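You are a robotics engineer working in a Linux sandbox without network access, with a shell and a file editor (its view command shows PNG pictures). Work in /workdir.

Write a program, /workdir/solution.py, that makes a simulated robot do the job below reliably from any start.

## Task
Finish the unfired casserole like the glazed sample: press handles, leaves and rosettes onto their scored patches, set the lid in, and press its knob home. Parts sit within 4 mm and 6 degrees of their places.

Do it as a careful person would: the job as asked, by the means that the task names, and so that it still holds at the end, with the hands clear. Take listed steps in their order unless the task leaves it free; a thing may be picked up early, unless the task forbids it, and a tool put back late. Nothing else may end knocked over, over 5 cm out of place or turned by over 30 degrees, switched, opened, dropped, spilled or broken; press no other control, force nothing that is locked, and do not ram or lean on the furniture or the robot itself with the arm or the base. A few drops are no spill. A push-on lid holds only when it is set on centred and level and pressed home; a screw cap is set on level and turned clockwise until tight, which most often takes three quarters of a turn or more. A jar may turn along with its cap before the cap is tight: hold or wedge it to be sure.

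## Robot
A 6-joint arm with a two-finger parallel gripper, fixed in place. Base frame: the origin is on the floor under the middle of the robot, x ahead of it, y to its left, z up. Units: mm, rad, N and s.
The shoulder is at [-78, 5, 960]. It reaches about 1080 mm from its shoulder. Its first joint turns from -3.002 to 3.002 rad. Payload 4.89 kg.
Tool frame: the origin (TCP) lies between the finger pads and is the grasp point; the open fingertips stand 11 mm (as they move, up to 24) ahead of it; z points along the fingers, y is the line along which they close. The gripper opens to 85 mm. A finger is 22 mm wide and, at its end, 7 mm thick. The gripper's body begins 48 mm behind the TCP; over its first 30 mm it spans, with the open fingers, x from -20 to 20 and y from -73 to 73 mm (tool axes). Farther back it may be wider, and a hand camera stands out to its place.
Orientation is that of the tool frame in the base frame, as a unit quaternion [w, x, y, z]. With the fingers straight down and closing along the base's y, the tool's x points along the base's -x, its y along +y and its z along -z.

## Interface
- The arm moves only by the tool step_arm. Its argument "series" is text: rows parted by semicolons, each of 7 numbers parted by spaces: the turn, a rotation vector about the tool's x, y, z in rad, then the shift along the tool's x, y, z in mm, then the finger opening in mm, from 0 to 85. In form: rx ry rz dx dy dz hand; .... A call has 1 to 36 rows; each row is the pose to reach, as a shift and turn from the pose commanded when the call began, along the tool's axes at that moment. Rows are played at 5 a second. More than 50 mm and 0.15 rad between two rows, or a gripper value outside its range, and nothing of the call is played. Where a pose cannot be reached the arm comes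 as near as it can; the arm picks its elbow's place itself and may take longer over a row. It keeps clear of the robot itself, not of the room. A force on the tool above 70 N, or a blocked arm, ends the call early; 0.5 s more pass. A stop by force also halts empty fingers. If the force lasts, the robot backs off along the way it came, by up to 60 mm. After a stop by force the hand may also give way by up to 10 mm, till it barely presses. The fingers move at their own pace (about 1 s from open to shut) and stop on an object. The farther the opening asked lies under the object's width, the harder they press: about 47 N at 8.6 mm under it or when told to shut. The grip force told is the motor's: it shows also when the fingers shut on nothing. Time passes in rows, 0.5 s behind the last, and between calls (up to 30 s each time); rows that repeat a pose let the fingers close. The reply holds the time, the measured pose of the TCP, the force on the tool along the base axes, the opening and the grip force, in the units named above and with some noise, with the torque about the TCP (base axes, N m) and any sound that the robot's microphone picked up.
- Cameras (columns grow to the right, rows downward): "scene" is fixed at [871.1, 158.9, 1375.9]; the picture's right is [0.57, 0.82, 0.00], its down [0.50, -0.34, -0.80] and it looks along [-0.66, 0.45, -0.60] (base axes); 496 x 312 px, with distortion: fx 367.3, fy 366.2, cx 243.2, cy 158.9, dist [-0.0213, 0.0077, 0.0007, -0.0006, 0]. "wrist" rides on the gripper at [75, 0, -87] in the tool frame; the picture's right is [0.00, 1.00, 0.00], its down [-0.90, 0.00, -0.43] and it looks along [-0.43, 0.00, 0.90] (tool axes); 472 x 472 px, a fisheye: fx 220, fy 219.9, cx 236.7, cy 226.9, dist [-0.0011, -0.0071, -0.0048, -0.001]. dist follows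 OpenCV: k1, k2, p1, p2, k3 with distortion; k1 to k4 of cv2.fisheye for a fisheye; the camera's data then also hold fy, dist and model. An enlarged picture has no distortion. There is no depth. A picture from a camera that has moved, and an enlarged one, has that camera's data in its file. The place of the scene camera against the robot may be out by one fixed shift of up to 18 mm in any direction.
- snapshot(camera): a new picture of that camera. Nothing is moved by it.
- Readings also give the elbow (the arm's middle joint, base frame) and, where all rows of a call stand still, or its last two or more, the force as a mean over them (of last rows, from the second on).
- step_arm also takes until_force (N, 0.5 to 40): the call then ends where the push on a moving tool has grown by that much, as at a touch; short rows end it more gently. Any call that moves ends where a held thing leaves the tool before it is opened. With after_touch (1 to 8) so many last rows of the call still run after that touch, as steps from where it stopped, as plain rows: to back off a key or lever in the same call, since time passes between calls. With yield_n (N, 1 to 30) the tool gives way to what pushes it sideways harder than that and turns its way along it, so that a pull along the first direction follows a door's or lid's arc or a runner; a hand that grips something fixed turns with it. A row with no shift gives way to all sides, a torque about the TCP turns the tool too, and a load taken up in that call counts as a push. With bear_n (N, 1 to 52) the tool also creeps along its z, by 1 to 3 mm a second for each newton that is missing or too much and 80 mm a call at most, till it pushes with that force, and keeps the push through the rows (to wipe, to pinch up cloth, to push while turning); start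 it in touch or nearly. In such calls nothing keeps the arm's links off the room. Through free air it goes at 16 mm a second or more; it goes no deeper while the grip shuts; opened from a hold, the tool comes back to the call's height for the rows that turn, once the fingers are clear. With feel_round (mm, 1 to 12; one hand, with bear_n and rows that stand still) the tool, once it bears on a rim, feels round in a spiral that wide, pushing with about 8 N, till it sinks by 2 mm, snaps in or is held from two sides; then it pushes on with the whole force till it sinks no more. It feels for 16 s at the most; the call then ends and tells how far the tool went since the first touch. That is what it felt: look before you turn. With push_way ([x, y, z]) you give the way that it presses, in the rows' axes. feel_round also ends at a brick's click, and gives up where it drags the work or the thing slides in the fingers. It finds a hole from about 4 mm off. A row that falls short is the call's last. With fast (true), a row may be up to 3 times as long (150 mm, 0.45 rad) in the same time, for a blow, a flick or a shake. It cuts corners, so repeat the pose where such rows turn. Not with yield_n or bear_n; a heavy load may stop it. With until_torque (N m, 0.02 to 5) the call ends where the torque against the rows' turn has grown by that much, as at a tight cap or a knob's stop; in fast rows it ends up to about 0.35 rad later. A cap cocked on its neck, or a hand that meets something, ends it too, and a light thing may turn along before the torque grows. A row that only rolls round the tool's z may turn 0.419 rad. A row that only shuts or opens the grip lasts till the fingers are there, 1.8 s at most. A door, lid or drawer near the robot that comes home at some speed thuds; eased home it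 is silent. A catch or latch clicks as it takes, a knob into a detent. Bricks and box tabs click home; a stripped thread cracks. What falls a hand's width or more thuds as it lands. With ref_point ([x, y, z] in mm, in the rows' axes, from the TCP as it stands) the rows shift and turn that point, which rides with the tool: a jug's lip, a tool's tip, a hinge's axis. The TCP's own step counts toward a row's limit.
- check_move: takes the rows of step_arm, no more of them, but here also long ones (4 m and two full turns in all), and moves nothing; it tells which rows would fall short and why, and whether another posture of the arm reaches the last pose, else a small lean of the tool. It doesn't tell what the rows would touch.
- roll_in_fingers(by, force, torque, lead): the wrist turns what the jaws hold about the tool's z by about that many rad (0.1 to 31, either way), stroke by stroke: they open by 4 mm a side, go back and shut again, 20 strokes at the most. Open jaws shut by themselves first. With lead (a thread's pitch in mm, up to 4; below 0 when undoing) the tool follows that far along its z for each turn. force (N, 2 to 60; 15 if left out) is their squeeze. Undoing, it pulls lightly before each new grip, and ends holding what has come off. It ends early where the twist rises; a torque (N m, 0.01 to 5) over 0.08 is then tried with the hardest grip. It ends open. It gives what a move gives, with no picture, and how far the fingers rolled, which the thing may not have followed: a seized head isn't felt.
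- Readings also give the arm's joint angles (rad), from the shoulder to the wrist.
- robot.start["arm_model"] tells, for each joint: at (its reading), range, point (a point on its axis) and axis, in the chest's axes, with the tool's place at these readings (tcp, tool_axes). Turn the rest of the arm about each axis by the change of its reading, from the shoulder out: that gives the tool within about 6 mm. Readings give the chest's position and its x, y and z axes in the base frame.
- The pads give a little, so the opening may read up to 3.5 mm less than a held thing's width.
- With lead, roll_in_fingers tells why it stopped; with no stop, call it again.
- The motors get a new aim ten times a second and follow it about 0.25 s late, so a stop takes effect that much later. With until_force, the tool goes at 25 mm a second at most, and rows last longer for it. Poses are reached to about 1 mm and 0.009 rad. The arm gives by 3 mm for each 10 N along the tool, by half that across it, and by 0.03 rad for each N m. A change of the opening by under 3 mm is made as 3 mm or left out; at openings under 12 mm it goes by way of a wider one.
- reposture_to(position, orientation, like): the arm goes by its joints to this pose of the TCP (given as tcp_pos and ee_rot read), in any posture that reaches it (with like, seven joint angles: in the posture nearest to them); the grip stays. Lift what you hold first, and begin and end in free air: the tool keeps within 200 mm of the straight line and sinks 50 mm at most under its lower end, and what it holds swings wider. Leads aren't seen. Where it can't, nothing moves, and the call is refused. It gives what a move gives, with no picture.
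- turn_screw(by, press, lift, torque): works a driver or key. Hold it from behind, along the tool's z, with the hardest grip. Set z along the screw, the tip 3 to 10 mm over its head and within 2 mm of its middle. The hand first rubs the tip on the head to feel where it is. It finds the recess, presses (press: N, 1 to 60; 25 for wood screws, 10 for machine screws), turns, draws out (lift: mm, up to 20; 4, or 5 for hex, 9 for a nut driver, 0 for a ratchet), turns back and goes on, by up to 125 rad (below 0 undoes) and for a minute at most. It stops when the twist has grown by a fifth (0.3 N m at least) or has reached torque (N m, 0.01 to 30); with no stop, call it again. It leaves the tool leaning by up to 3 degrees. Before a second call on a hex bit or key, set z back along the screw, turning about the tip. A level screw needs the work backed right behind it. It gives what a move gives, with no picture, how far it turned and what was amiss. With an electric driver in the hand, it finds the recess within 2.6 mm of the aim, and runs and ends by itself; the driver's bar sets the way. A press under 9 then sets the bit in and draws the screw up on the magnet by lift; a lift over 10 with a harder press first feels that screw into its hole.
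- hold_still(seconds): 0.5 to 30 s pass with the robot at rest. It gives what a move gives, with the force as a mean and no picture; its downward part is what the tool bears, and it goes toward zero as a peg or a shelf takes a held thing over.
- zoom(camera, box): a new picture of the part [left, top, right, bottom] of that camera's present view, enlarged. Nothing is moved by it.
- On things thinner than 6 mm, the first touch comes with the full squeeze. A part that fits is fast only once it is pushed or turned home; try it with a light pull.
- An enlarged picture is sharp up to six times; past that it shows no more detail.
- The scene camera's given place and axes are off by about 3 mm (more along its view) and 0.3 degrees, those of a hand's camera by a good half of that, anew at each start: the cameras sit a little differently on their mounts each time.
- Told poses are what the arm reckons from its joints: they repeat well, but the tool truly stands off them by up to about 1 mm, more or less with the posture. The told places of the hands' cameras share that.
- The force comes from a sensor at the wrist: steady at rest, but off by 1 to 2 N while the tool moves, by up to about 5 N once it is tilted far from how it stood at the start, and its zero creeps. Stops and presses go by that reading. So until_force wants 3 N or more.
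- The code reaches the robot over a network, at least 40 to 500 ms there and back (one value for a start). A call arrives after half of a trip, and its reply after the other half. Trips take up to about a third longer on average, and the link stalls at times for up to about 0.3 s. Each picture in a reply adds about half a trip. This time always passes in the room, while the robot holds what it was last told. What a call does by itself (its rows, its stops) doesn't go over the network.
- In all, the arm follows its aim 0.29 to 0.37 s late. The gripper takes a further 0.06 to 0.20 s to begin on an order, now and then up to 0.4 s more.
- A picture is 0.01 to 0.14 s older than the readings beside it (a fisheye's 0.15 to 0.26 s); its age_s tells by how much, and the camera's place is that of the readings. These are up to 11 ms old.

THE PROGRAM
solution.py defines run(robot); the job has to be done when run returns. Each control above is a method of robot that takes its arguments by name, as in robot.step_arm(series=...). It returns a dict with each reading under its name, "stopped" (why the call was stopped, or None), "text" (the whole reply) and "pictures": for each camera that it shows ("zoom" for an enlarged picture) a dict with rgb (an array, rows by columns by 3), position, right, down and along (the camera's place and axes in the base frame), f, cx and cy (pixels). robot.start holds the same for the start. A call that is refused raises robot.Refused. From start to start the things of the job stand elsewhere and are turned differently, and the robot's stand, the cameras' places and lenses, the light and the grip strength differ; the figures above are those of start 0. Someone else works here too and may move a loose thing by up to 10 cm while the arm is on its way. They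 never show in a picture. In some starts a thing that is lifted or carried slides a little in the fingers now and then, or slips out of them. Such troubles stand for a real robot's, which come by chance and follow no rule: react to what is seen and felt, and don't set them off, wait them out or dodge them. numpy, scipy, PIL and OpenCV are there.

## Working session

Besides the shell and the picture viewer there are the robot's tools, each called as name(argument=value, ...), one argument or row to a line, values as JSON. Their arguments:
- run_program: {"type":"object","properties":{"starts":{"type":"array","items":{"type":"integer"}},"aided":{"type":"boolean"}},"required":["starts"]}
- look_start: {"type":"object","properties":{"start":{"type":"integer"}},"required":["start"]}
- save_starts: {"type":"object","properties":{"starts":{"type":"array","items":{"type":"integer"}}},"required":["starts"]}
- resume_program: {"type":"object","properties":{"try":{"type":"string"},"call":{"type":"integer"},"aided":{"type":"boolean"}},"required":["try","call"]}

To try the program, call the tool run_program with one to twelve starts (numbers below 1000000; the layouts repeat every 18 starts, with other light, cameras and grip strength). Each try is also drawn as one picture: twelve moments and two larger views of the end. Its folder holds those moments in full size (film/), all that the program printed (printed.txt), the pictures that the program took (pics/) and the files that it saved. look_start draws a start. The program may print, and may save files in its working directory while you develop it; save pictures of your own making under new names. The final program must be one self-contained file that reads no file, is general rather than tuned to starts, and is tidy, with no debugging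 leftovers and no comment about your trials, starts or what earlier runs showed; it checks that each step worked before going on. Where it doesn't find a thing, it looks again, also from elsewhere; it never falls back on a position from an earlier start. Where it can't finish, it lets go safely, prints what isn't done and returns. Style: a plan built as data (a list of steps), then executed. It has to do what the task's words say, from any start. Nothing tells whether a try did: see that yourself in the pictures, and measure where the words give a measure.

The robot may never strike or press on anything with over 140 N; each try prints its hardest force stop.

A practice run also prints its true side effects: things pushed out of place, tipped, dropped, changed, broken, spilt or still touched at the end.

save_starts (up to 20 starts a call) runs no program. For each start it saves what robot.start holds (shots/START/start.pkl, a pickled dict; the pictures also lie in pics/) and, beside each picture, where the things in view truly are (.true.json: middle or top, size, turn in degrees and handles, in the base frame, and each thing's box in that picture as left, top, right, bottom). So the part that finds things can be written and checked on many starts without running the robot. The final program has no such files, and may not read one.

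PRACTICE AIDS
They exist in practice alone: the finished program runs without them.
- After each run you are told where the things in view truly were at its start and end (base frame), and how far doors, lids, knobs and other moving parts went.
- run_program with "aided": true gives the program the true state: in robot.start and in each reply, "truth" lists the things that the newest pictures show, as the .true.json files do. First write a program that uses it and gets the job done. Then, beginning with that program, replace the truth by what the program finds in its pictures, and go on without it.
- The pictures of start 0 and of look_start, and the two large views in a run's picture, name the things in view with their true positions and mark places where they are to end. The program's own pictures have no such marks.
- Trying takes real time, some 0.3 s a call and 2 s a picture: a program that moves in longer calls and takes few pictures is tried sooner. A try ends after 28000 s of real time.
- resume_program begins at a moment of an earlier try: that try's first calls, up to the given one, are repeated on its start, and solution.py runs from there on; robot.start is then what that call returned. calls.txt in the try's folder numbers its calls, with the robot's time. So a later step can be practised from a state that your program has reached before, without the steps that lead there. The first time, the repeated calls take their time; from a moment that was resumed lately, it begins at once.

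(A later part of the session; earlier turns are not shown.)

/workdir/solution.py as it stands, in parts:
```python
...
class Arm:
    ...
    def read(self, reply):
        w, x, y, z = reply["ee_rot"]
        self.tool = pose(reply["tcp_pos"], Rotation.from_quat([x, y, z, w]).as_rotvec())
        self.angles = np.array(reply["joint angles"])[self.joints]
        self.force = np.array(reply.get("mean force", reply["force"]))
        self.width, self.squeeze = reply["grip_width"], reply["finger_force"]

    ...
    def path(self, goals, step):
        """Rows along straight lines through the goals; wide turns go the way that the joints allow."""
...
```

View /workdir/tmp/a.png

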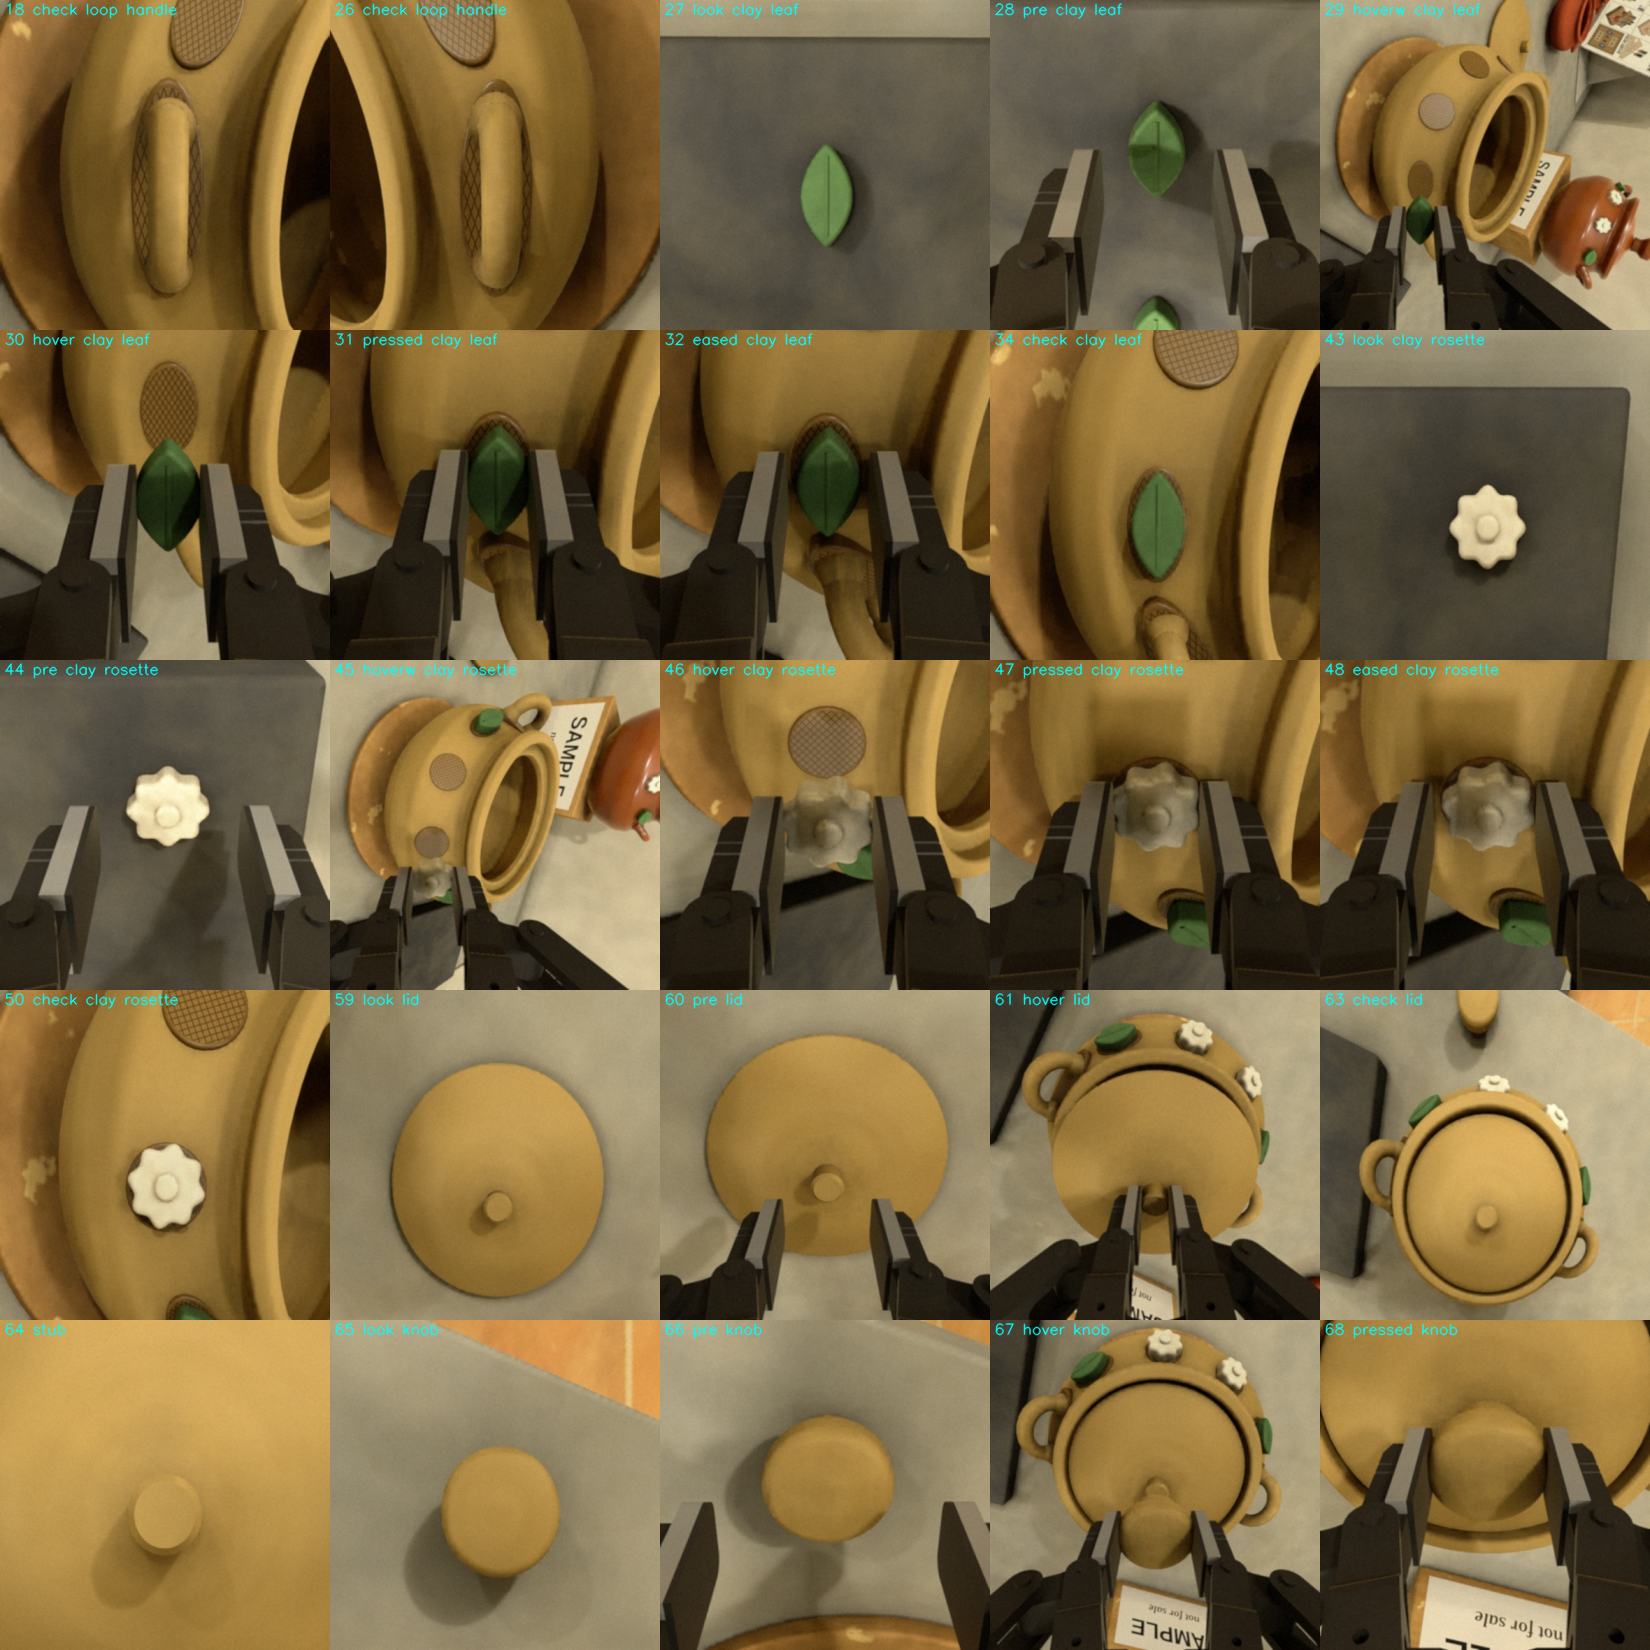

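View /workdir/tmp/b.png

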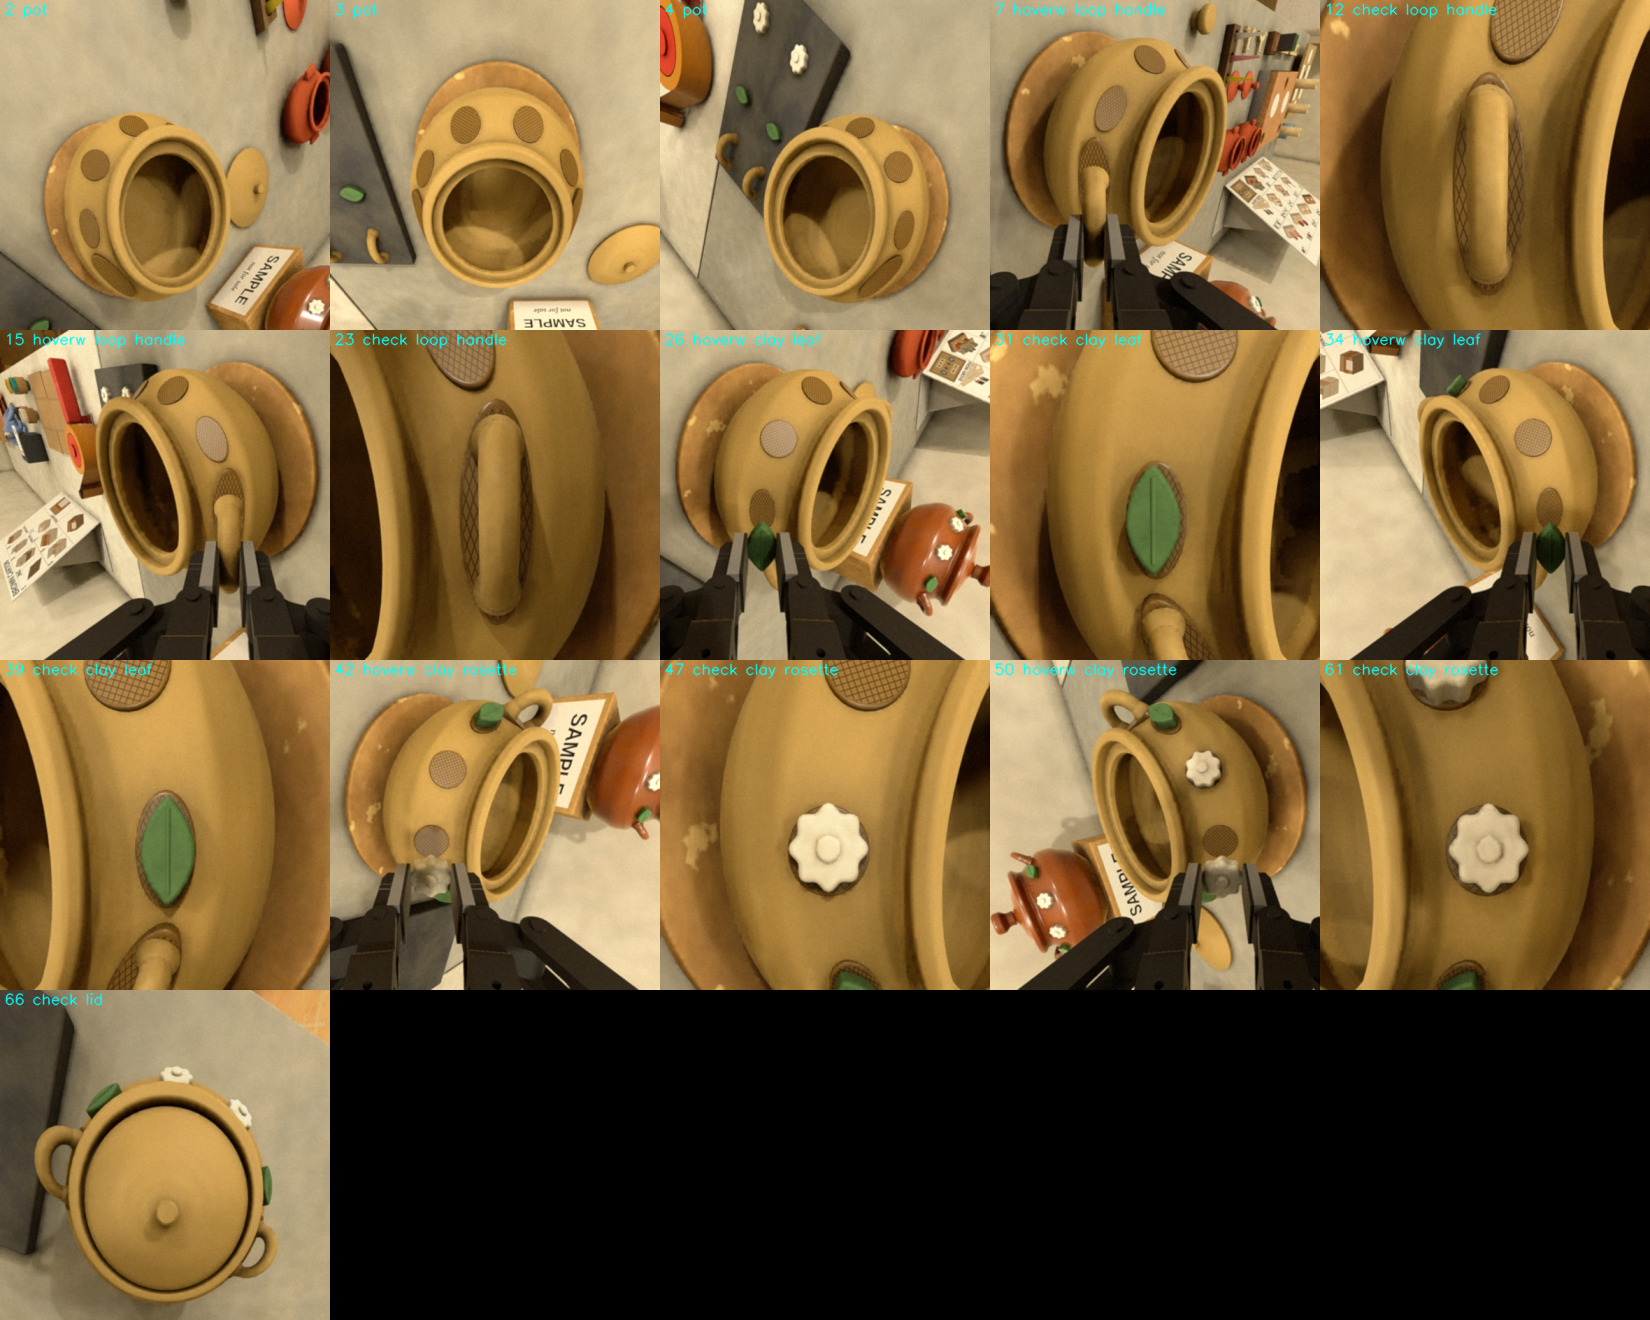

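```bash
cd /workdir; cat dev/x2.py; cat dev/job_x.py | tail -60; for s in 0 8 10 12 13; do echo == $s; cat runs/044_start$s/printed.txt | cut -c1-170 | head -40; done
```

```text
    def where(s,kind,S):
        s.truth=s.r.snapshot(camera='wrist')['truth']; s.see()
        c=[t for t in s.truth if t['name']==kind.name and norm(t['centre']-S[:3,3])<45]
        if not c: return None
        t=c[0]; S=s.seat(); d=apply(inv(S),t['centre'])
        return np.r_[d,0,t['tilt']]
    def trials(s,kind,angle,G,seat,n):
        a=s.a; s.seat=seat; rng=np.random.default_rng(int(abs(s.r.start['tcp_pos'][0])*100)+len(s.res)+SEED); G0=G; grip=kind.grip; ahead=11; roll=0
        for k in range(n):
            T={key:v[rng.integers(len(v))] for key,v in FACT.items()}
            S=seat(); nrm=S[:3,2]; down=unit(nrm-UP*np.sqrt(2)); sg=np.sign(S[:3,1]@down)
            Gk=pose((0,0,27),(-rad(roll)*sg,0,0))@pose((0,0,-27))@G
            Sx=S@pose(turn=(rad(T['rx'])*sg,0,0))
            a.move(Sx@pose((0,0,8 if k==0 else 4))@Gk); o=a.still(3); f0=a.force; t0=np.array(o['wrist_torque'])
            hit=a.move(Sx@pose((0,0,-8))@Gk,step=0.5,touch=2); d0=(inv(S)@a.tool@inv(Gk))[:3,3]
            P=moved(a.aim,unit(-nrm+T['ratio']*down)*T['D'])
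            if T['mode']=='quick':
                steps=inv(a.aim)@P; row=lambda h:" ".join(f"{v:.4f}" for v in (*turn_of(steps),*steps[:3,3],h))
                o=s.r.step_arm(series=';'.join([row(a.hand)]*2+[row(T['ease'])]*4)); a.read(o); a.aim=P; a.hand=T['ease']
            else: o=a.play([P]*4); a.still(4,T['ease'])
            F=np.array(o.get('mean force',o['force']))-f0; tq=np.array(o['wrist_torque'])-t0; B=np.array([S[:3,0],down,nrm]); ff=o['finger_force']
            d1=(inv(S)@a.tool@inv(Gk))[:3,3]
            w=s.where(kind,S)
            if w is None: print('gone'); return
            hand=apply(inv(seat()),apply(a.tool@inv(Gk),(0,0,27))); slid=(w[1]-hand[1])*sg
            s.res.append(dict(T,kind=kind.name,angle=np.degrees(angle),k=k,hit=hit,d0=d0,d1=d1,F=B@F,tq=B@tq,ff=ff,w=w,slid=slid,sg=sg,grip=grip,ahead=ahead,roll=roll,lean=np.degrees(np.arccos(-G[2,2]))))
            if k==n-1: break
            grip=GR[rng.integers(len(GR))]; ahead=AH[rng.integers(len(AH))]; G=G0@pose((0,0,11-ahead))
            a.play([seat()@pose((w[0]*(abs(w[0])>1),hand[1],0.3))@G]*3); a.still(5,grip)
            if a.width<kind.width-4: print('lost'); return
            a.move(moved(a.tool,nrm*4)); w=s.where(kind,S); roll=45.3-w[4]; roll=roll*(abs(roll)>1)
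        a.move(moved(a.tool,nrm*40))
N=28; SEED=3; GR=[8.4,6.8,4.5]; AH=[5,11,18]
FACT=dict(ratio=[.1,.4,.8],D=[2.5,4],mode=['plain','quick'],rx=[-1,0,1,2,3],ease=[16,18])
def run(robot):
    j=Job(robot); j.res=[]; j.see(); j.all=robot.start['truth']; a=j.a
    try:
        X=np.array([300,600,740.]); a.rise(1050); a.move(j.look(X,480,-a.outward(X))); j.snap('o'); j.all=j.truth+j.all
        for kind,ang in ((HANDLE,-90),(HANDLE,90)):
            try: j.press_on(kind,rad(ang))
            except (Trouble,TypeError) as e: print(e); a.move(moved(a.aim,UP*60))
    finally: pickle.dump(j.res,open('res.pkl','wb'))
        q=dict(s.r.start['pictures']['wrist']); C=s.a.tool@CAM; q.update(position=C[:3,3],right=C[:3,0],down=C[:3,1],along=C[:3,2])
        u=project(q,X)[0]; h=np.clip(np.arctan(r/norm(X-C[:3,3]))*q['f'],39.5,200); u=np.clip(u,h,471.9-h)
        s.keep(s.r.zoom(camera='wrist',box=[int(u[0]-h),int(u[1]-h),int(u[0]+h),int(u[1]+h)]),'zoom',tag)
    def look(s,X,dist,x,d=UP,hand=85,**kw):
        u=s.a.outward(X)
        for lean in (0,.15,.3,.45,.6):
            e=unit(d-u*lean); T=frame(X+e*dist,-e,x)@pose(-CAM[:3,3])
            if s.a.reaches(T): break
        return T
    def find(s,name,near,zmax=800):
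        c=[t for t in s.truth if t['name']==name and t['centre'][2]<zmax]
        t=min(c,key=lambda t:norm(t['centre']-near)); return pose((*t['centre'][:2],round(t['foot_top_z'][0]/5)*5),UP*rad(t['yaw']))
    def survey(s):
        a=s.a; sc=s.r.start['pictures']['scene']; aim=np.array(sc['position'])+np.array(sc['along'])*(780-sc['position'][2])/sc['along'][2]
        u=a.outward(aim); X=aim+40*u; X[2]=740; a.rise(1050); a.move(s.look(X,510,-u)); s.snap('over'); tr=s.truth
        c=s.pot[:3,3]+UP*100; u=a.outward(c); a.move(s.look(c-UP*100,480,-u)); s.snap('over2'); s.all=s.truth+tr+s.r.start['truth']; b=bearing(s.pot[:3,0])
        for da,el,sg in ((50,55,-1),(0,60,0),(-50,55,1)):
            az=b+rad(da); d=level(az)*np.cos(rad(el))+UP*np.sin(rad(el))
            a.move(s.look(c,270,level(az+sg*np.pi/2),d)); s.zoom(c,135,'pot')
    def grip_for(s,kind,part,seat):
        a=s.a; best=None
        for lean in rad([0,10,15,20,25]):
            G=pose((0,0,kind.hold+(11*np.sin(lean) if kind.ahead>20 else 0)),(0,lean,0))@frame((0,0,kind.ahead),-UP,(1,0,0))
            for k in range(kind.folds):
                P=part@pose(turn=UP*2*np.pi*k/kind.folds)
                for flip in (0,1):
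                    S=seat@pose(turn=UP*np.pi*flip)
                    if a.reaches(P@G,moved(P@G,UP*100),S@G,S@pose((0,0,45))@G):
                        cost=abs(a.solve(P@G)[5])*.5+abs(a.solve(S@G)[5])+.3*abs(a.solve(P@G)[5]-a.solve(S@G)[5])
                        if best is None or cost<best[0]: best=cost,P,S,G,flip,lean
            if best: return best[1:]
    def pick(s,kind,angle):
        a=s.a; s.truth=s.all; part=s.find(kind.name,s.pot[:3,3])
        s.all=[t for t in s.all if not(t['name']==kind.name and norm(t['centre'][:2]-part[:2,3])<5)]
        for k in range(4):
            P,S,G,flip,lean=s.grip_for(kind,part,seat_of(s.pot,angle)); X=P[:3,3]
            T=s.look(X,210,P[:3,0]); a.rise(940 if k==0 else 880)
            a.move(*([at_height(T,940)] if k==0 else []),T,hand=kind.width+14); s.zoom(X+UP*8,45,'look '+kind.name)
            new=s.find(kind.name,X)
            if norm(new[:3,3]-X)>5: part=new; print('moved'); continue
            a.move(moved(P@G,UP*(kind.height+6))); s.zoom(X+UP*8,45,'pre '+kind.name)
            new=s.find(kind.name,X)
            if norm(new[:3,3]-X)>5: part=new; print('moved late'); continue
            if a.move(P@G,step=5,touch=5): print('bump'); continue
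            a.still(6,kind.grip)
            if a.squeeze>8 and abs(a.width-kind.width)<2.5: return P,G,flip
            print('missed',a.width,a.squeeze); a.still(3,kind.width+14); s.snap('missed'); part=s.find(kind.name,X)
    def press_on(s,kind,angle):
        a=s.a; P,G,flip=s.pick(kind,angle); c=s.pot[:3,3]; z=777+kind.height
        seat=lambda:seat_of(s.pot,angle)@pose(turn=UP*np.pi*flip)
        b=bearing(s.pot[:3,0]); back=bearing(-a.outward(c)); a0=back+wrap(bearing(P[:3,3]-c)-back); a1=back+wrap(b+angle-back); n=int(abs(a1-a0)/0.45)+1
        up=at_height(P,z); q0=a.solve(up@G); end=frame(c+level(a1)*160+UP*(z-740),UP,seat()[:3,0]); way=[up@G]
        q1=a.solve(end@G); r0=norm((P[:3,3]-c)[:2])
        spin=-(q1[5]-q0[5])+(q1[0]-q0[0]); spin+=wrap(bearing(end[:3,0])-bearing(P[:3,0])-spin)
        for k in range(1,n+1):
            az=a0+(a1-a0)*k/n; r=175 if k<n else 160
            way.append(pose(c+level(az)*r+UP*(z-740),UP*(bearing(P[:3,0])+spin*k/n))@G)
        a.move(way[0])
        a.move(*way[1:],seat()@pose((0,0,45))@G,step=30)
        s.trials(kind,angle,G,seat,N)
== 0
a pose is out of reach
lost
== 8
'NoneType' object is not subscriptable
'NoneType' object is not subscriptable
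== 10
moved late
lost
== 12
Traceback (most recent call last):
  File "solution.py", line 318, in run
    try: j.press_on(kind,rad(ang))
         ~~~~~~~~~~^^^^^^^^^^^^^^^
  File "solution.py", line 278, in press_on
    s.trials(kind,angle,G,seat,N)
    ~~~~~~~~^^^^^^^^^^^^^^^^^^^^^
  File "solution.py", line 307, in trials
    a.play([seat()@pose((w[0]*(abs(w[0])>1),hand[1],0.3))@G]*3); a.still(5,grip)
    ~~~~~~^^^^^^^^^^^^^^^^^^^^^^^^^^^^^^^^^^^^^^^^^^^^^^^^^^^^^
  File "solution.py", line 143, in play
    reply = self.robot.step_arm(series=";".join(rows), **options)
Refused: row 1 steps farther than a row can; nothing moved
== 13
Traceback (most recent call last):
  File "solution.py", line 318, in run
    try: j.press_on(kind,rad(ang))
         ~~~~~~~~~~^^^^^^^^^^^^^^^
  File "solution.py", line 278, in press_on
    s.trials(kind,angle,G,seat,N)
    ~~~~~~~~^^^^^^^^^^^^^^^^^^^^^
  File "solution.py", line 307, in trials
    a.play([seat()@pose((w[0]*(abs(w[0])>1),hand[1],0.3))@G]*3); a.still(5,grip)
    ~~~~~~^^^^^^^^^^^^^^^^^^^^^^^^^^^^^^^^^^^^^^^^^^^^^^^^^^^^^
  File "solution.py", line 143, in play
    reply = self.robot.step_arm(series=";".join(rows), **options)
Refused: row 1 steps farther than a row can; nothing moved
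```

```bash
cd /workdir; cat > tmp/t2.py <<'E'
import pickle,numpy as np,glob
np.set_printoptions(precision=1,suppress=True,linewidth=200)
for d in sorted(glob.glob('runs/044_*')):
    R=pickle.load(open(d+'/res.pkl','rb')); print(d,len(R))
    for i,r in enumerate(R):
        last= i==len(R)-1 or R[i+1]['k']==0
        last2= i<len(R)-1 and (i==len(R)-2 or R[i+2]['k']==0)
        if last or last2: print('  ',int(r['angle']),r['k'],r['ratio'],r['D'],r['mode'],r['rx'],r['ease'],'g',r['grip'],r['ahead'],'roll',round(r['roll'],1),'lean',round(r['lean']),'d0',r['d0'],'w',r['w'],'slid',round(r['slid'],1),'sg',r['sg'])
E
python3 tmp/t2.py; ls runs/044_start8 runs/044_start8/pics | head -20; tail -8 runs/044_start0/calls.txt | cut -c1-250
```

```text
runs/044_start0 16
   -90 2 0.8 4 plain 3 16 g 4.5 18 roll 5.3 lean 10 d0 [-0.3 -0.4  0.1] w [ 0.7 -0.5 14.6  0.  46. ] slid -0.1 sg -1.0
   -90 3 0.1 2.5 plain 3 18 g 8.4 11 roll -0.0 lean 10 d0 [ 0.3 -0.3  0.5] w [ 1.4 -3.4 14.7  0.  45. ] slid 4.0 sg -1.0
   90 10 0.1 4 quick 1 16 g 6.8 5 roll -0.0 lean 0 d0 [ 0.2 -0.2  0.8] w [ 0.7 -0.2 15.3  0.  46. ] slid -0.0 sg 1.0
   90 11 0.1 4 plain 3 16 g 6.8 5 roll -0.0 lean 0 d0 [ 0.2 -0.2  0.7] w [ 0.7  2.2 14.9  0.  45. ] slid 3.0 sg 1.0
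runs/044_start10 53
   -90 26 0.8 2.5 plain 2 18 g 8.4 5 roll -0.0 lean 10 d0 [-0.2  0.5  0.2] w [ 0.1  0.2 15.4  0.  46. ] slid -0.6 sg -1.0
   -90 27 0.1 4 quick 2 16 g 4.5 11 roll -0.0 lean 10 d0 [-0.2 -0.2  0.7] w [ 0.1 -2.2 15.   0.  44. ] slid 2.5 sg -1.0
   90 23 0.4 4 plain 0 18 g 6.8 18 roll -0.0 lean 0 d0 [-0.6  0.5  0.8] w [-0.4  0.5 14.6  0.  46. ] slid 0.3 sg 1.0
   90 24 0.8 2.5 plain 2 16 g 4.5 5 roll -0.0 lean 0 d0 [-0.   0.6  0.3] w [-1.1  2.7 15.4  0.  45. ] slid 2.6 sg 1.0
runs/044_start12 16
   -90 14 0.4 4 plain -1 18 g 6.8 11 roll -0.0 lean 0 d0 [0.1 0.5 0.5] w [-0.3 -3.4 14.7  0.  45. ] slid 3.4 sg -1.0
   -90 15 0.4 4 quick 3 16 g 8.4 18 roll 17.3 lean 0 d0 [-0.3 -0.5 -0.2] w [ 0.4  1.2 14.4  0.  46. ] slid -1.0 sg -1.0
runs/044_start13 6
   -90 4 0.4 2.5 plain 0 18 g 8.4 11 roll -0.0 lean 10 d0 [-0.8  0.2  0.1] w [ 0.  -3.4 14.7  0.  45. ] slid 3.4 sg -1.0
   -90 5 0.8 2.5 plain -1 16 g 8.4 18 roll 18.3 lean 10 d0 [ 0.3  0.1 -0.3] w [ 0.  -0.3 15.8  0.  46. ] slid -1.4 sg -1.0
runs/044_start8 12
   -90 0 0.4 2.5 plain 2 16 g 8.4 11 roll 0 lean 10 d0 [-0.1  0.2  1. ] w [-0.7  1.2 14.3  0.  46. ] slid -0.5 sg -1.0
   -90 1 0.1 4 quick 3 18 g 6.8 5 roll -0.0 lean 10 d0 [-0.2 -0.3  1. ] w [-0.7 -3.9 15.2  0.  44. ] slid 3.9 sg -1.0
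   90 8 0.1 4 quick 3 16 g 4.5 11 roll -0.0 lean 0 d0 [-0.1  0.3  0.6] w [ 0.  -0.  14.1  0.  46. ] slid 1.3 sg 1.0
   90 9 0.8 4 quick 1 16 g 8.4 18 roll 5.3 lean 0 d0 [ 0.7 -0.4 -0.1] w [ 0.7  6.6 16.5  0.  31. ] slid 4.3 sg 1.0
runs/044_start8:
calls.txt
film
film.png
pics
printed.txt
res.pkl
solution.py

runs/044_start8/pics:
000_scene.json
000_scene.png
000_wrist.json
000_wrist.png
003_wrist.json
003_wrist.png
005_zoom.json
005_zoom.png
008_zoom.json
008_zoom.png
165 254.5 s step_arm
166 255.8 s step_arm
167 258.2 s step_arm
168 259.8 s step_arm
169 261.9 s step_arm
170 262.0 s snapshot
171 263.4 s step_arm
172 265.7 s step_arm
```

```bash
cd /workdir; cat > tmp/t2.py <<'E'
import pickle,numpy as np,glob,os
np.set_printoptions(precision=1,suppress=True,linewidth=200)
for d in sorted(glob.glob('runs/04[1-4]_*')):
    if not os.path.exists(d+'/res.pkl'): continue
    R=pickle.load(open(d+'/res.pkl','rb')); H=[r for r in R if 'handle' in r['kind']]
    print(d,len(H),open(d+'/printed.txt').read()[:60].replace('\n','|'))
    s=''
    for i,r in enumerate(H):
        if r['k']==0: s+='\n    '
        s+=(f"[{r['slid']:.1f} e{r.get('ease',0):.0f} a{r.get('ahead',11)}→{H[i+1].get('ahead',11) if i+1<len(H) and H[i+1]['k'] else '-'} r{round(H[i+1].get('roll',0)) if i+1<len(H) and H[i+1]['k'] else 'END'}]" if r['slid']>1.6 else '.')
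    print(s[1:])
E
python3 tmp/t2.py; grep -n "a.play(\[seat\|a.still(5,grip\|a.still(5,kind.grip" runs/04[123]_start0/solution.py | cut -c1-220
```

```text
runs/041_start0 34 handle 10.0 21.2|handle 0.0 23.6|lost|leaf 0.0 16.6|rosette 
    .....[4.0 e0 a11→11 r0][4.4 e0 a11→11 r0].......[3.7 e0 a11→11 r0].....[3.7 e0 a11→11 r0][3.6 e0 a11→11 r0][4.3 e0 a11→11 r0][4.3 e0 a11→11 r0][5.3 e0 a11→11 r0][3.2 e0 a11→11 r0][2.0 e0 a11→11 r0]..[3.5 e0 a11→- rEND]
    ....
runs/041_start14 30 handle 0.0 20.4|missed 23.1 43.9|bump|bump|bump|Traceback (m
    .[4.0 e0 a11→11 r0][3.7 e0 a11→11 r0][8.2 e0 a11→11 r0][7.8 e0 a11→11 r0][8.1 e0 a11→11 r0][9.0 e0 a11→11 r0][8.1 e0 a11→11 r0][10.1 e0 a11→11 r0][8.5 e0 a11→11 r0][8.6 e0 a11→11 r0][9.6 e0 a11→11 r0][9.8 e0 a11→11 r0][9.1 e0 a11→11 r0][8.6 e0 a11→11 r0][9.0 e0 a11→11 r0][9.0 e0 a11→11 r0][8.8 e0 a11→11 r0][9.0 e0 a11→11 r0][8.7 e0 a11→11 r0][8.8 e0 a11→11 r0][8.1 e0 a11→11 r0][8.5 e0 a11→11 r0][8.6 e0 a11→11 r0][8.9 e0 a11→11 r0][8.3 e0 a11→11 r0][8.6 e0 a11→11 r0][8.5 e0 a11→11 r0][8.3 e0 a11→11 r0][8.8 e0 a11→- rEND]
runs/041_start3 32 handle 0.0 18.6|gone|handle 0.0 17.7|leaf 0.0 17.6|rosette 0
    [4.2 e0 a11→11 r0][4.2 e0 a11→- rEND]
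    ..[4.7 e0 a11→11 r0][2.4 e0 a11→11 r0][4.5 e0 a11→11 r0][7.7 e0 a11→11 r0][9.9 e0 a11→11 r0][8.5 e0 a11→11 r0][8.9 e0 a11→11 r0][8.9 e0 a11→11 r0][8.6 e0 a11→11 r0][8.6 e0 a11→11 r0][9.5 e0 a11→11 r0][8.0 e0 a11→11 r0][8.9 e0 a11→11 r0][9.5 e0 a11→11 r0][9.0 e0 a11→11 r0][9.1 e0 a11→11 r0][9.3 e0 a11→11 r0][9.7 e0 a11→11 r0][9.2 e0 a11→11 r0][9.1 e0 a11→11 r0][8.8 e0 a11→11 r0][8.7 e0 a11→11 r0][8.6 e0 a11→11 r0][8.5 e0 a11→11 r0][9.4 e0 a11→11 r0][8.7 e0 a11→11 r0][9.0 e0 a11→11 r0][7.8 e0 a11→- rEND]
runs/041_start8 19 handle 10.0 17.6|gone|handle 0.0 18.1|gone|leaf 0.0 16.4|ros
    ...[5.2 e0 a11→11 r0][5.4 e0 a11→11 r0][4.2 e0 a11→- rEND]
    ......[4.7 e0 a11→11 r0]....[4.9 e0 a11→11 r0][3.5 e0 a11→- rEND]
runs/042_start0 25 handle 10.0 21.0|gone|handle 0.0 23.8|leaf 0.0 17.2|rosette 
    [5.0 e0 a11→11 r0][2.2 e0 a11→11 r0][5.3 e0 a11→11 r0][4.6 e0 a11→11 r0][13.7 e0 a11→- rEND]
    [5.7 e0 a11→11 r0][4.9 e0 a11→11 r0][3.8 e0 a11→11 r0][5.4 e0 a11→11 r0][4.6 e0 a11→11 r0][5.2 e0 a11→11 r0][4.5 e0 a11→11 r0][4.2 e0 a11→11 r0][8.9 e0 a11→11 r0][9.2 e0 a11→11 r0][9.5 e0 a11→11 r0][9.3 e0 a11→11 r0][10.5 e0 a11→11 r0][10.7 e0 a11→11 r0][10.7 e0 a11→11 r0][9.8 e0 a11→11 r0][9.1 e0 a11→11 r0][9.8 e0 a11→11 r0][9.4 e0 a11→11 r0][8.6 e0 a11→- rEND]
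runs/042_start10 6 handle 10.0 17.2|gone|handle 0.0 18.3|gone|leaf 0.0 17.0|ros
    .[5.1 e0 a11→11 r0][4.9 e0 a11→- rEND]
    [6.4 e0 a11→11 r0][5.3 e0 a11→11 r0][7.2 e0 a11→- rEND]
runs/042_start12 33 handle 0.0 23.3|handle 0.0 26.0|the arm fell short|leaf 0.0 
    [5.2 e0 a11→11 r0]...[4.8 e0 a11→11 r0][2.5 e0 a11→11 r0][4.3 e0 a11→11 r0].....[5.1 e0 a11→11 r0][5.7 e0 a11→11 r0][1.9 e0 a11→11 r0]....[5.8 e0 a11→- rEND]
    .[4.5 e0 a11→11 r0].[4.4 e0 a11→11 r0]..[5.0 e0 a11→11 r0]..[4.1 e0 a11→11 r0]...
runs/042_start3 20 handle 0.0 18.6|moved late|missed 22.9 39.6|bump|bump|Traceb
    ..[5.2 e0 a11→11 r0][8.4 e0 a11→11 r0][8.8 e0 a11→11 r0][9.4 e0 a11→11 r0][8.9 e0 a11→11 r0][10.9 e0 a11→11 r0][10.1 e0 a11→11 r0][10.0 e0 a11→11 r0][10.8 e0 a11→11 r0][9.8 e0 a11→11 r0][10.4 e0 a11→11 r0][8.4 e0 a11→11 r0][10.1 e0 a11→11 r0][8.9 e0 a11→11 r0][8.3 e0 a11→11 r0][8.6 e0 a11→11 r0][8.2 e0 a11→11 r0][9.8 e0 a11→- rEND]
runs/042_start8 13 handle 10.0 17.6|gone|handle 0.0 18.0|gone|leaf 0.0 17.1|ros
    ...[4.4 e0 a11→11 r0]..[5.0 e0 a11→- rEND]
    ....[6.0 e0 a11→11 r0][6.0 e0 a11→- rEND]
runs/043_start0 29 gone|
    .[4.2 e0 a11→11 r0][2.9 e0 a11→11 r0][3.1 e0 a11→11 r0][3.1 e0 a11→11 r0][3.5 e0 a11→11 r0]..[7.9 e0 a11→- rEND]
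    ...[3.4 e0 a11→11 r0][3.2 e0 a11→11 r0][2.7 e0 a11→11 r0][2.1 e0 a11→11 r0][1.6 e0 a11→11 r0]...[3.9 e0 a11→11 r0]..[2.6 e0 a11→11 r0][3.4 e0 a11→11 r0]..[3.7 e0 a11→11 r0][3.5 e0 a11→- rEND]
runs/043_start10 4 gone|gone|
    [4.1 e0 a11→11 r0][4.4 e0 a11→11 r0][5.7 e0 a11→- rEND]
    [5.3 e0 a11→- rEND]
runs/043_start12 40 
    ...[2.7 e0 a11→11 r0][1.7 e0 a11→11 r0]....[3.2 e0 a11→11 r0]...[3.6 e0 a11→11 r0]......
    .............[4.0 e0 a11→11 r0][2.4 e0 a11→11 r0]..[4.0 e0 a11→11 r0]..
runs/043_start8 9 moved late|gone|gone|
    ....[4.1 e0 a11→11 r0][4.0 e0 a11→11 r0][5.1 e0 a11→- rEND]
    [3.4 e0 a11→11 r0][4.3 e0 a11→- rEND]
runs/044_start0 16 a pose is out of reach|lost|
    .[2.5 e16 a18→18 r5].[4.0 e18 a11→- rEND]
    ..[2.5 e16 a11→11 r6]..[2.4 e16 a5→5 r6].....[3.0 e16 a5→- rEND]
runs/044_start10 53 moved late|lost|
    [1.6 e18 a11→18 r0][4.8 e18 a18→5 r4].........................[2.5 e16 a11→- rEND]
    .[2.5 e16 a11→5 r3].......[2.9 e16 a5→5 r4]......[2.6 e16 a18→11 r6].......[2.6 e16 a5→- rEND]
runs/044_start12 16 Traceback (most recent call last):|  File "<frozen runpy>", 
    .....[2.4 e16 a18→5 r5].....[2.5 e16 a18→5 r5]..[3.4 e18 a11→18 r17].
runs/044_start13 6 Traceback (most recent call last):|  File "<frozen runpy>", 
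    [2.4 e16 a11→11 r6]...[3.4 e18 a11→18 r18].
runs/044_start8 12 'NoneType' object is not subscriptable|'NoneType' object is 
    .[3.9 e18 a5→- rEND]
    .........[4.3 e16 a18→- rEND]
runs/041_start0/solution.py:303:            a.aim=a.tool; a.move(seat()@pose((w[0]*(abs(w[0])>1),hand[1],0))@G); a.still(5,grip)
runs/042_start0/solution.py:303:            a.aim=a.tool; a.move(seat()@pose((w[0]*(abs(w[0])>1),hand[1],0))@G); a.still(5,grip)
runs/043_start0/solution.py:302:            a.play([seat()@pose((w[0]*(abs(w[0])>1),hand[1],0.3))@G]*3); a.still(5,grip)
```

```bash
cd /workdir; for n in 013_start16 016_start16 019_start16 022_start16 026_start16 030_start16 033_start16; do echo "=== $n"; sed -n '/^def run/,$p' runs/$n/solution.py | cut -c1-210 | tail -9; echo ---; head -14 runs/$n/printed.txt | cut -c1-150; done
```

```text
=== 013_start16
        x.set(az,h,R2); Q=x.Q
        a.go([*P[:2],930]); a.go(Q+n*(h+40)+Zu*60,R2); a.go(Q+n*(h+30)); a.go(Q+n*(h+6),step=20); x.zero()
        x.rep('touch',a.go(Q+n*(h-3),step=0.5,until_force=2))
        d=np.array([0,0,1.])+0.2*x.dn
        x.rep('push',x.mv(d*D,5)); x.tru()
        a.hand=w+12; x.rep('open',x.mv([0,0,0],5))
        a.go(Q+n*(h+35),step=10); a.zoom(Q,40,tag='after'); x.tru(); a.go(a.p+Zu*50)
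    robot.hold_still(seconds=10); x.tru()
    a.save()
---
===== loop handle 0 315
go [325.7 351.3 930. ] err [ 0.4  0.2 -0.4] rot [0. 0. 0.] F [-0.1, -0.4, 0.7] w 85.1 0.1 stop None []
go [410. 578. 930.] err [-0.9  0.  -0.1] rot [ 0.17  0.19 -0.18] F [-0.1, -0.6, 0.3] w 32.0 0.1 stop None []
go [410. 578. 843.] err [ 0.5 -0.1  0.7] rot [-0.12 -0.3   0.15] F [-0.3, 0.1, 0.5] w 32.0 0.0 stop None []
go [410. 578. 803.] err [-0.7  0.3 -0.2] rot [0. 0. 0.] F [0.0, 0.1, 0.7] w 32.0 0.1 stop None []
go [410. 578. 833.] err [ 0.2 -0.1 -0.1] rot [0. 0. 0.] F [0.2, 0.5, -0.3] w 11.2 50.7 stop None []
go [410. 578. 930.] err [0.4 0.3 0.4] rot [0. 0. 0.] F [0.0, 0.0, -0.4] w 11.2 50.9 stop None []
go [344.9 574.1 948.2] err [ 0.6 -0.2  0. ] rot [-0.16 -0.12 -0.01] F [0.1, 3.8, -1.7] w 11.2 50.8 stop None []
go [339.9 579.1 881.1] err [-0.7 -0.7 -0.1] rot [ 0.18 -0.07  0.02] F [-0.3, 3.8, -0.8] w 11.2 51.3 stop None []
go [327.9 591.1 864.1] err [-0.1  0.6 -0. ] rot [0. 0. 0.] F [-0.3, 3.4, -1.2] w 11.2 50.8 stop None []
go [323.4 595.6 857.7] err [ 1.8 -1.8  2.2] rot [0. 0. 0.] F [-0.2, 3.7, -1.3] w 11.2 50.8 stop stopped in row 15: the force on the tool changed by as
touch t 24.0 pos [ 0.  -0.2 -0.3] F [-0.3 -0.   0. ] hv [ 0. -0.] 11.2 
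push t 25.7 pos [-0.5 -0.6  1.9] F [  2.5   2.8 -12.5] hv [ 6.8 10.8] 11.2 
    TRUE loop handle [314.0, 606.0, 843.0] 45.0 46 r 99.0 az 315.0
=== 016_start16
def run(robot):
    a=Arm(robot); a.hand=36; s=Seat(a,(244,678),243,27.5)
    a.cp=a.p; s.tru()
    a.go(s.at(20),frame(-s.n,-UP)); a.go(s.at(0.5),step=10); a.zero(); s.rep('at')
    a.stay(6,hand=19); s.rep('grip'); s.tru()
    for k in range(1,9):
        a.go(s.at(0.5+1.5*k),hold=4); s.rep('pull')
    s.tru()
---
    [244. 678.] rose r89.5 az242.0 z836 y63 t46
at t 133.3 pos [-0.   1.  -0.5] F [0. 0. 0.] 36.0 
grip t 135.8 pos [ 0.2  0.9 -0.7] F [-0.4 -0.1 -0.2] 23.9 
    [244. 678.] rose r89.9 az242.9 z836 y63 t46
pull t 137.8 pos [ 0.2  0.  -1.3] F [-0.1 -0.3  0.2] 23.9 
pull t 139.5 pos [ 0.3  0.1 -3.2] F [-0.2  0.   0.3] 23.9 
pull t 141.3 pos [-0.5  0.3 -4.6] F [-0.   0.1  0.5] 23.9 
pull t 143.0 pos [-0.4  0.3 -6.5] F [ 0.1 -0.   0.5] 23.9 
pull t 144.8 pos [-0.2  0.3 -7.6] F [-0.   0.1  0.6] 23.9 
pull t 146.5 pos [-0.2  0.1 -9.4] F [-0.1 -0.2  0.6] 23.9 
pull t 148.3 pos [ -0.1   0.  -10.6] F [-0.1 -0.   0.7] 23.9 
pull t 150.0 pos [  0.2   0.3 -12.5] F [ 0.  -0.1  0.8] 23.9 
    [244. 678.] rose r97.9 az242.7 z845 y63 t46
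=== 019_start16
def run(robot):
    a=Arm(robot); a.hand=0
    plan=[dict(D=D) for D in (2,3,4,5,7)]+[dict(D=D,unload=1) for D in (3,5,7)]+[dict(D=5,ds=d) for d in (1.5,3,-1.5)]+[dict(D=4,dwell=20)]
    trials(a,'loop handle',(244,675),315,38,12,plan)
---
{'D': 2} touch -0.3 pos [0.5 1.  0.4] F [-1.5  0.1 -4.7] [1, 0, -15, 46, 45] -> [1, 0, -15, 46, 45] [244. 675.] 
{'D': 3} touch -0.3 pos [0.3 0.3 0. ] F [-2.7 -0.9 -6. ] [0, -1, -15, 46, 45] -> [-1, 4, -15, 46, 45] [245. 675.] 
{'D': 4} touch 0.3 pos [0.2 1.6 2.4] F [-1.4  0.9 -5.5] [-1, 2, -15, 46, 45] -> [-1, 2, -15, 46, 45] [244. 676.] 
{'D': 5} touch 0.5 pos [ 0.5 -0.2  1.6] F [-2.3 -3.3 -9.6] [1, -1, -14, 46, 45] -> [1, 4, -15, 44, 45] [244. 675.] 
{'D': 7} touch 2.4 pos [0.3 1.6 8.9] F [-0.1  0.2 -4.9] [1, 3, -13, 45, 45] -> [0, 10, -8, 57, 43] [243. 676.] 
lost
=== 022_start16
        if i in(1,2):
            T=np.array([[*a.stay(1)['wrist_torque'],*a.o['force']] for k in range(8)]); print('load',T.std(0).round(3)); a.stay(4); F=s.B@a.F()
        if i<8:
            o=a.go(a.cp+s.n*6,step=0.3,until_force=round(-F[2]+1.5,1))
        else:
            o=a.go(a.cp+s.tg*5*(-1)**i,step=0.3,until_force=4)
        F1=s.B@a.F(); st=(o['stopped'] or '')[:18]; a.stay(4)
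        print(F.round(1),st,F1.round(1),(s.B@a.F()).round(1),(s.B@(a.p-s.at(0))).round(1))
        c,b=state(a,'loop handle',c)
---
free [0.014 0.009 0.01  0.048 0.13  0.071]
[-1.1  0.2 -3.5]  [ 0.5 -0.1  0.5] [ 0.3 -0.3  0.5] [ 1.   0.5 -5.2]
load [0.042 0.028 0.031 0.339 0.39  0.701]
[ 0.8  1.7 -1.8]  [ 0.5 -0.2 -0.1] [ 0.3 -0.1 -0.3] [ 0.3 -0.6 -3.5]
load [0.049 0.053 0.055 0.364 0.585 1.022]
[ 1.3  1.5 -2.4]  [0.5 0.1 0.2] [0.3 0.1 0.2] [-0.2  0.  -1.6]
[-0.9 -0.1 -3. ]  [ 0.5  0.2 -0.2] [ 0.5  0.  -0.3] [-0.4 -0.5 -0.7]
[ 0.4  0.4 -3.2]  [-0.1 -0.   0.1] [-0.1 -0.1  0.2] [ 0.4 -0.6 -0. ]
[-1.4  0.6 -3.9]  [-0.1  0.1 -0.1] [-0.1 -0.  -0.1] [ 0.5 -0.5  0.7]
[ 0.1  0.2 -0.5]  [-0.1  0.3 -0.4] [-0.2  0.1 -0.4] [ 0.6 -0.4 -0.2]
[ 0.2 -0.5 -1.5]  [-0.3  0.  -0.3] [-0.1 -0.1 -0.2] [ 0.6 -0.2  0.1]
[ 0.4  0.2 -1.6] stopped in row 4:  [ 0.8  0.4 -0.8] [ 1.   1.7 -2. ] [-0.   0.   5.9]
[-0.  -0.4 -1.3] stopped in row 13: [ 0.2  0.1 -0.8] [ 0.1  0.1 -1.2] [-2.3 -0.5  6.1]
[-0.   0.1 -0.1] stopped in row 5:  [ 0.2  0.4 -0. ] [ 0.1  0.2 -0.2] [0.3 0.8 5.8]
=== 026_start16
    a.go(P+120*UP)
    s=Seat(a,c,315,38); R=frame(-s.n,s.tg*np.sign(s.tg@a.R[:,0])); a.go(s.at(30)+30*UP,R); a.go(s.at(20))
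    for D in (1,2,3,4):
        a.go(s.at(3),R,hold=1); a.zero(); a.go(s.at(-4),step=0.5,until_force=2); p0=a.cp.copy()
        a.go(p0+(-s.n+0.15*s.ds)*D,hold=4); F=s.B@a.F(); out=[]; p1=a.p.copy(); ff=a.o['finger_force']
        for k in range(4):
            a.go(p1+s.n*k,hold=3); out.append((float((s.B@(a.p-s.at(0)))[2].round(1)),(s.B@a.F()).round(1).tolist()))
        print('PULL',ff,F.round(1),out)
    trials(a,'loop handle',c,315,38,12,[dict(grip=9.6,D=D) for D in (1,1,2,2,2,3,3,3,4,4)])
---
48.1
PULL 48.5 [-0.4 -0.5 -1.3] [(-0.2, [-0.1, -0.1, -0.0]), (-1.4, [-0.5, -0.0, 0.6]), (-2.7, [-0.6, -0.4, 0.4]), (-2.7, [-0.6, -0.5, 0.4])]
PULL 48.7 [ 1.2 -0.2 -3.5] [(0.4, [0.4, -0.5, -0.9]), (-1.1, [0.3, -0.3, -0.6]), (-2.0, [0.2, -0.3, -0.4]), (-2.8, [0.2, -0.3, -0.3])]
PULL 48.5 [-1.8 -0.3 -5.3] [(1.0, [-0.2, -0.0, -0.9]), (0.3, [-0.2, 0.3, -0.2]), (-0.2, [-0.2, 0.3, -0.1]), (-2.1, [-0.2, 0.1, 0.1])]
PULL 48.2 [-1.5 -1.4 -8. ] [(2.0, [0.3, 0.2, -1.2]), (0.7, [0.2, -0.1, 0.2]), (-0.2, [0.3, 0.3, 0.6]), (-1.4, [-0.0, 0.2, 0.4])]

 {'grip': 9.6, 'D': 1}
STUCK 0.3 0.1 -3.1 | -113 137 -23 | -1 -1 -14 46 > -1 -1 -15 46
STUCK 0.2 0.2 -3.3 | 21 39 -11 | -1 -1 -15 46 > -1 -1 -15 46

 {'grip': 9.6, 'D': 2}
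slid  -2.1 0.7 -5.0 | -78 -26 -16 | -1 0 -15 46 > -1 5 -15 45
slid  -0.8 2.1 -2.9 | -311 -62 -22 | -1 1 -16 41 > -1 5 -15 45
STUCK -1.4 1.3 -3.6 | -99 -21 -21 | -1 1 -16 43 > -1 2 -15 46
=== 030_start16
            p1=a.p.copy()
            for k in (0,1,2):
                a.go(p1+s.n*k,hold=3); out.append((float((s.B@(a.p-s.at(0)))[2].round(1)),(s.B@a.F()).round(1).tolist()))
            a.go(s.at(0.5)); a.stay(3,hand=0)
        else:
            a.stay(5,hand=32); c,b=state(a,'clay rosette',c); out='gone' if b is None else 'STUCK'
        print(g,D,ff,F.round(1),sd,out)
        if out=='gone': return
        if not pull: s=Seat(a,c,243,28.5); a.go(s.at(0)); a.stay(4,hand=0)
---
22.5 2 0.0 [ 0.1 -0.1 -0.1] [0.1  0.09 0.06] [(2.3, [0.2, -0.1, -0.1]), (1.0, [0.2, 0.2, 0.3]), (0.1, [-0.0, 0.2, 0.2])]
22.5 3 0.1 [ 0.3  0.8 -5.4] [0.09 0.27 0.85] [(5.8, [0.0, -0.1, -0.6]), (4.5, [-0.0, -0.0, -0.4]), (3.2, [-0.2, -0.0, -0.3])]
23 2 0.1 [ 0.1  0.  -0.4] [0.1  0.09 0.09] [(5.8, [0.0, 0.1, -0.5]), (4.6, [0.1, 0.1, -0.1]), (2.9, [-0.1, -0.3, 0.1])]
21 2 0.0 [ 0.1  0.2 -1.1] [0.04 0.03 0.1 ] [(5.8, [0.1, 0.2, -1.1]), (4.6, [0.1, -0.0, -0.4]), (3.1, [0.0, 0.0, -0.3])]
21 4 0.5 [-0.   0.4 -4.1] [0.14 0.19 0.89] [(7.2, [-0.1, -0.3, -0.4]), (5.8, [0.1, -0.2, -0.1]), (5.8, [0.1, -0.2, -0.2])]
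22.5 2 0.1 [-0.2  0.  -0.3] [0.11 0.07 0.08] gone
=== 033_start16
def run(robot):
    a=Arm(robot); tr=robot.start['truth']; c=np.array(thing(tr,'unfired casserole')['centre'],float); c[2]=0
    for name,az,h,w,g,op in (('clay leaf',279,26.5,17,14,5.5),('clay rosette',243,27,24,21,4.5)):
        t=thing(tr,name,0); P=np.array(t['centre'],float); R=frame(-UP,E(t['yaw']+180)); P[2]=765+h
        a.go([*a.p[:2],920]); a.go([*P[:2],920],R,hand=w+14); a.go([*P[:2],860]); a.snap(); t=min((t for t in a.truth if t['name']==name),key=lambda t:np.linalg.norm(t['centre']-P)); P[:2]=t['centre'][:2]; R=fr
        a.go(P+120*UP)
        s=Seat(a,c,az,h); R=frame(-s.n,s.tg*np.sign(s.tg@a.R[:,0])); a.go(s.at(30)+30*UP,R); a.go(s.at(20))
        trials(a,name,c,az,h,w,[dict(grip=g,D=D,op=op) for D in [1.5]*4+[2.5]*5+[4]*4])
        a.stay(4,hand=w+op); a.go(a.p+30*s.n); c,_=state(a,name,c)
---
0.1 14.0

 {'grip': 14, 'D': 1.5, 'op': 5.5}
gone [-1.1  0.4 -3.1]
18.9 23.9
STOP stopped in row 4: the held thing left the tool; the commanded pose is 

 {'grip': 21, 'D': 1.5, 'op': 4.5}
gone [ 0.5  0.5 -3.3]
```

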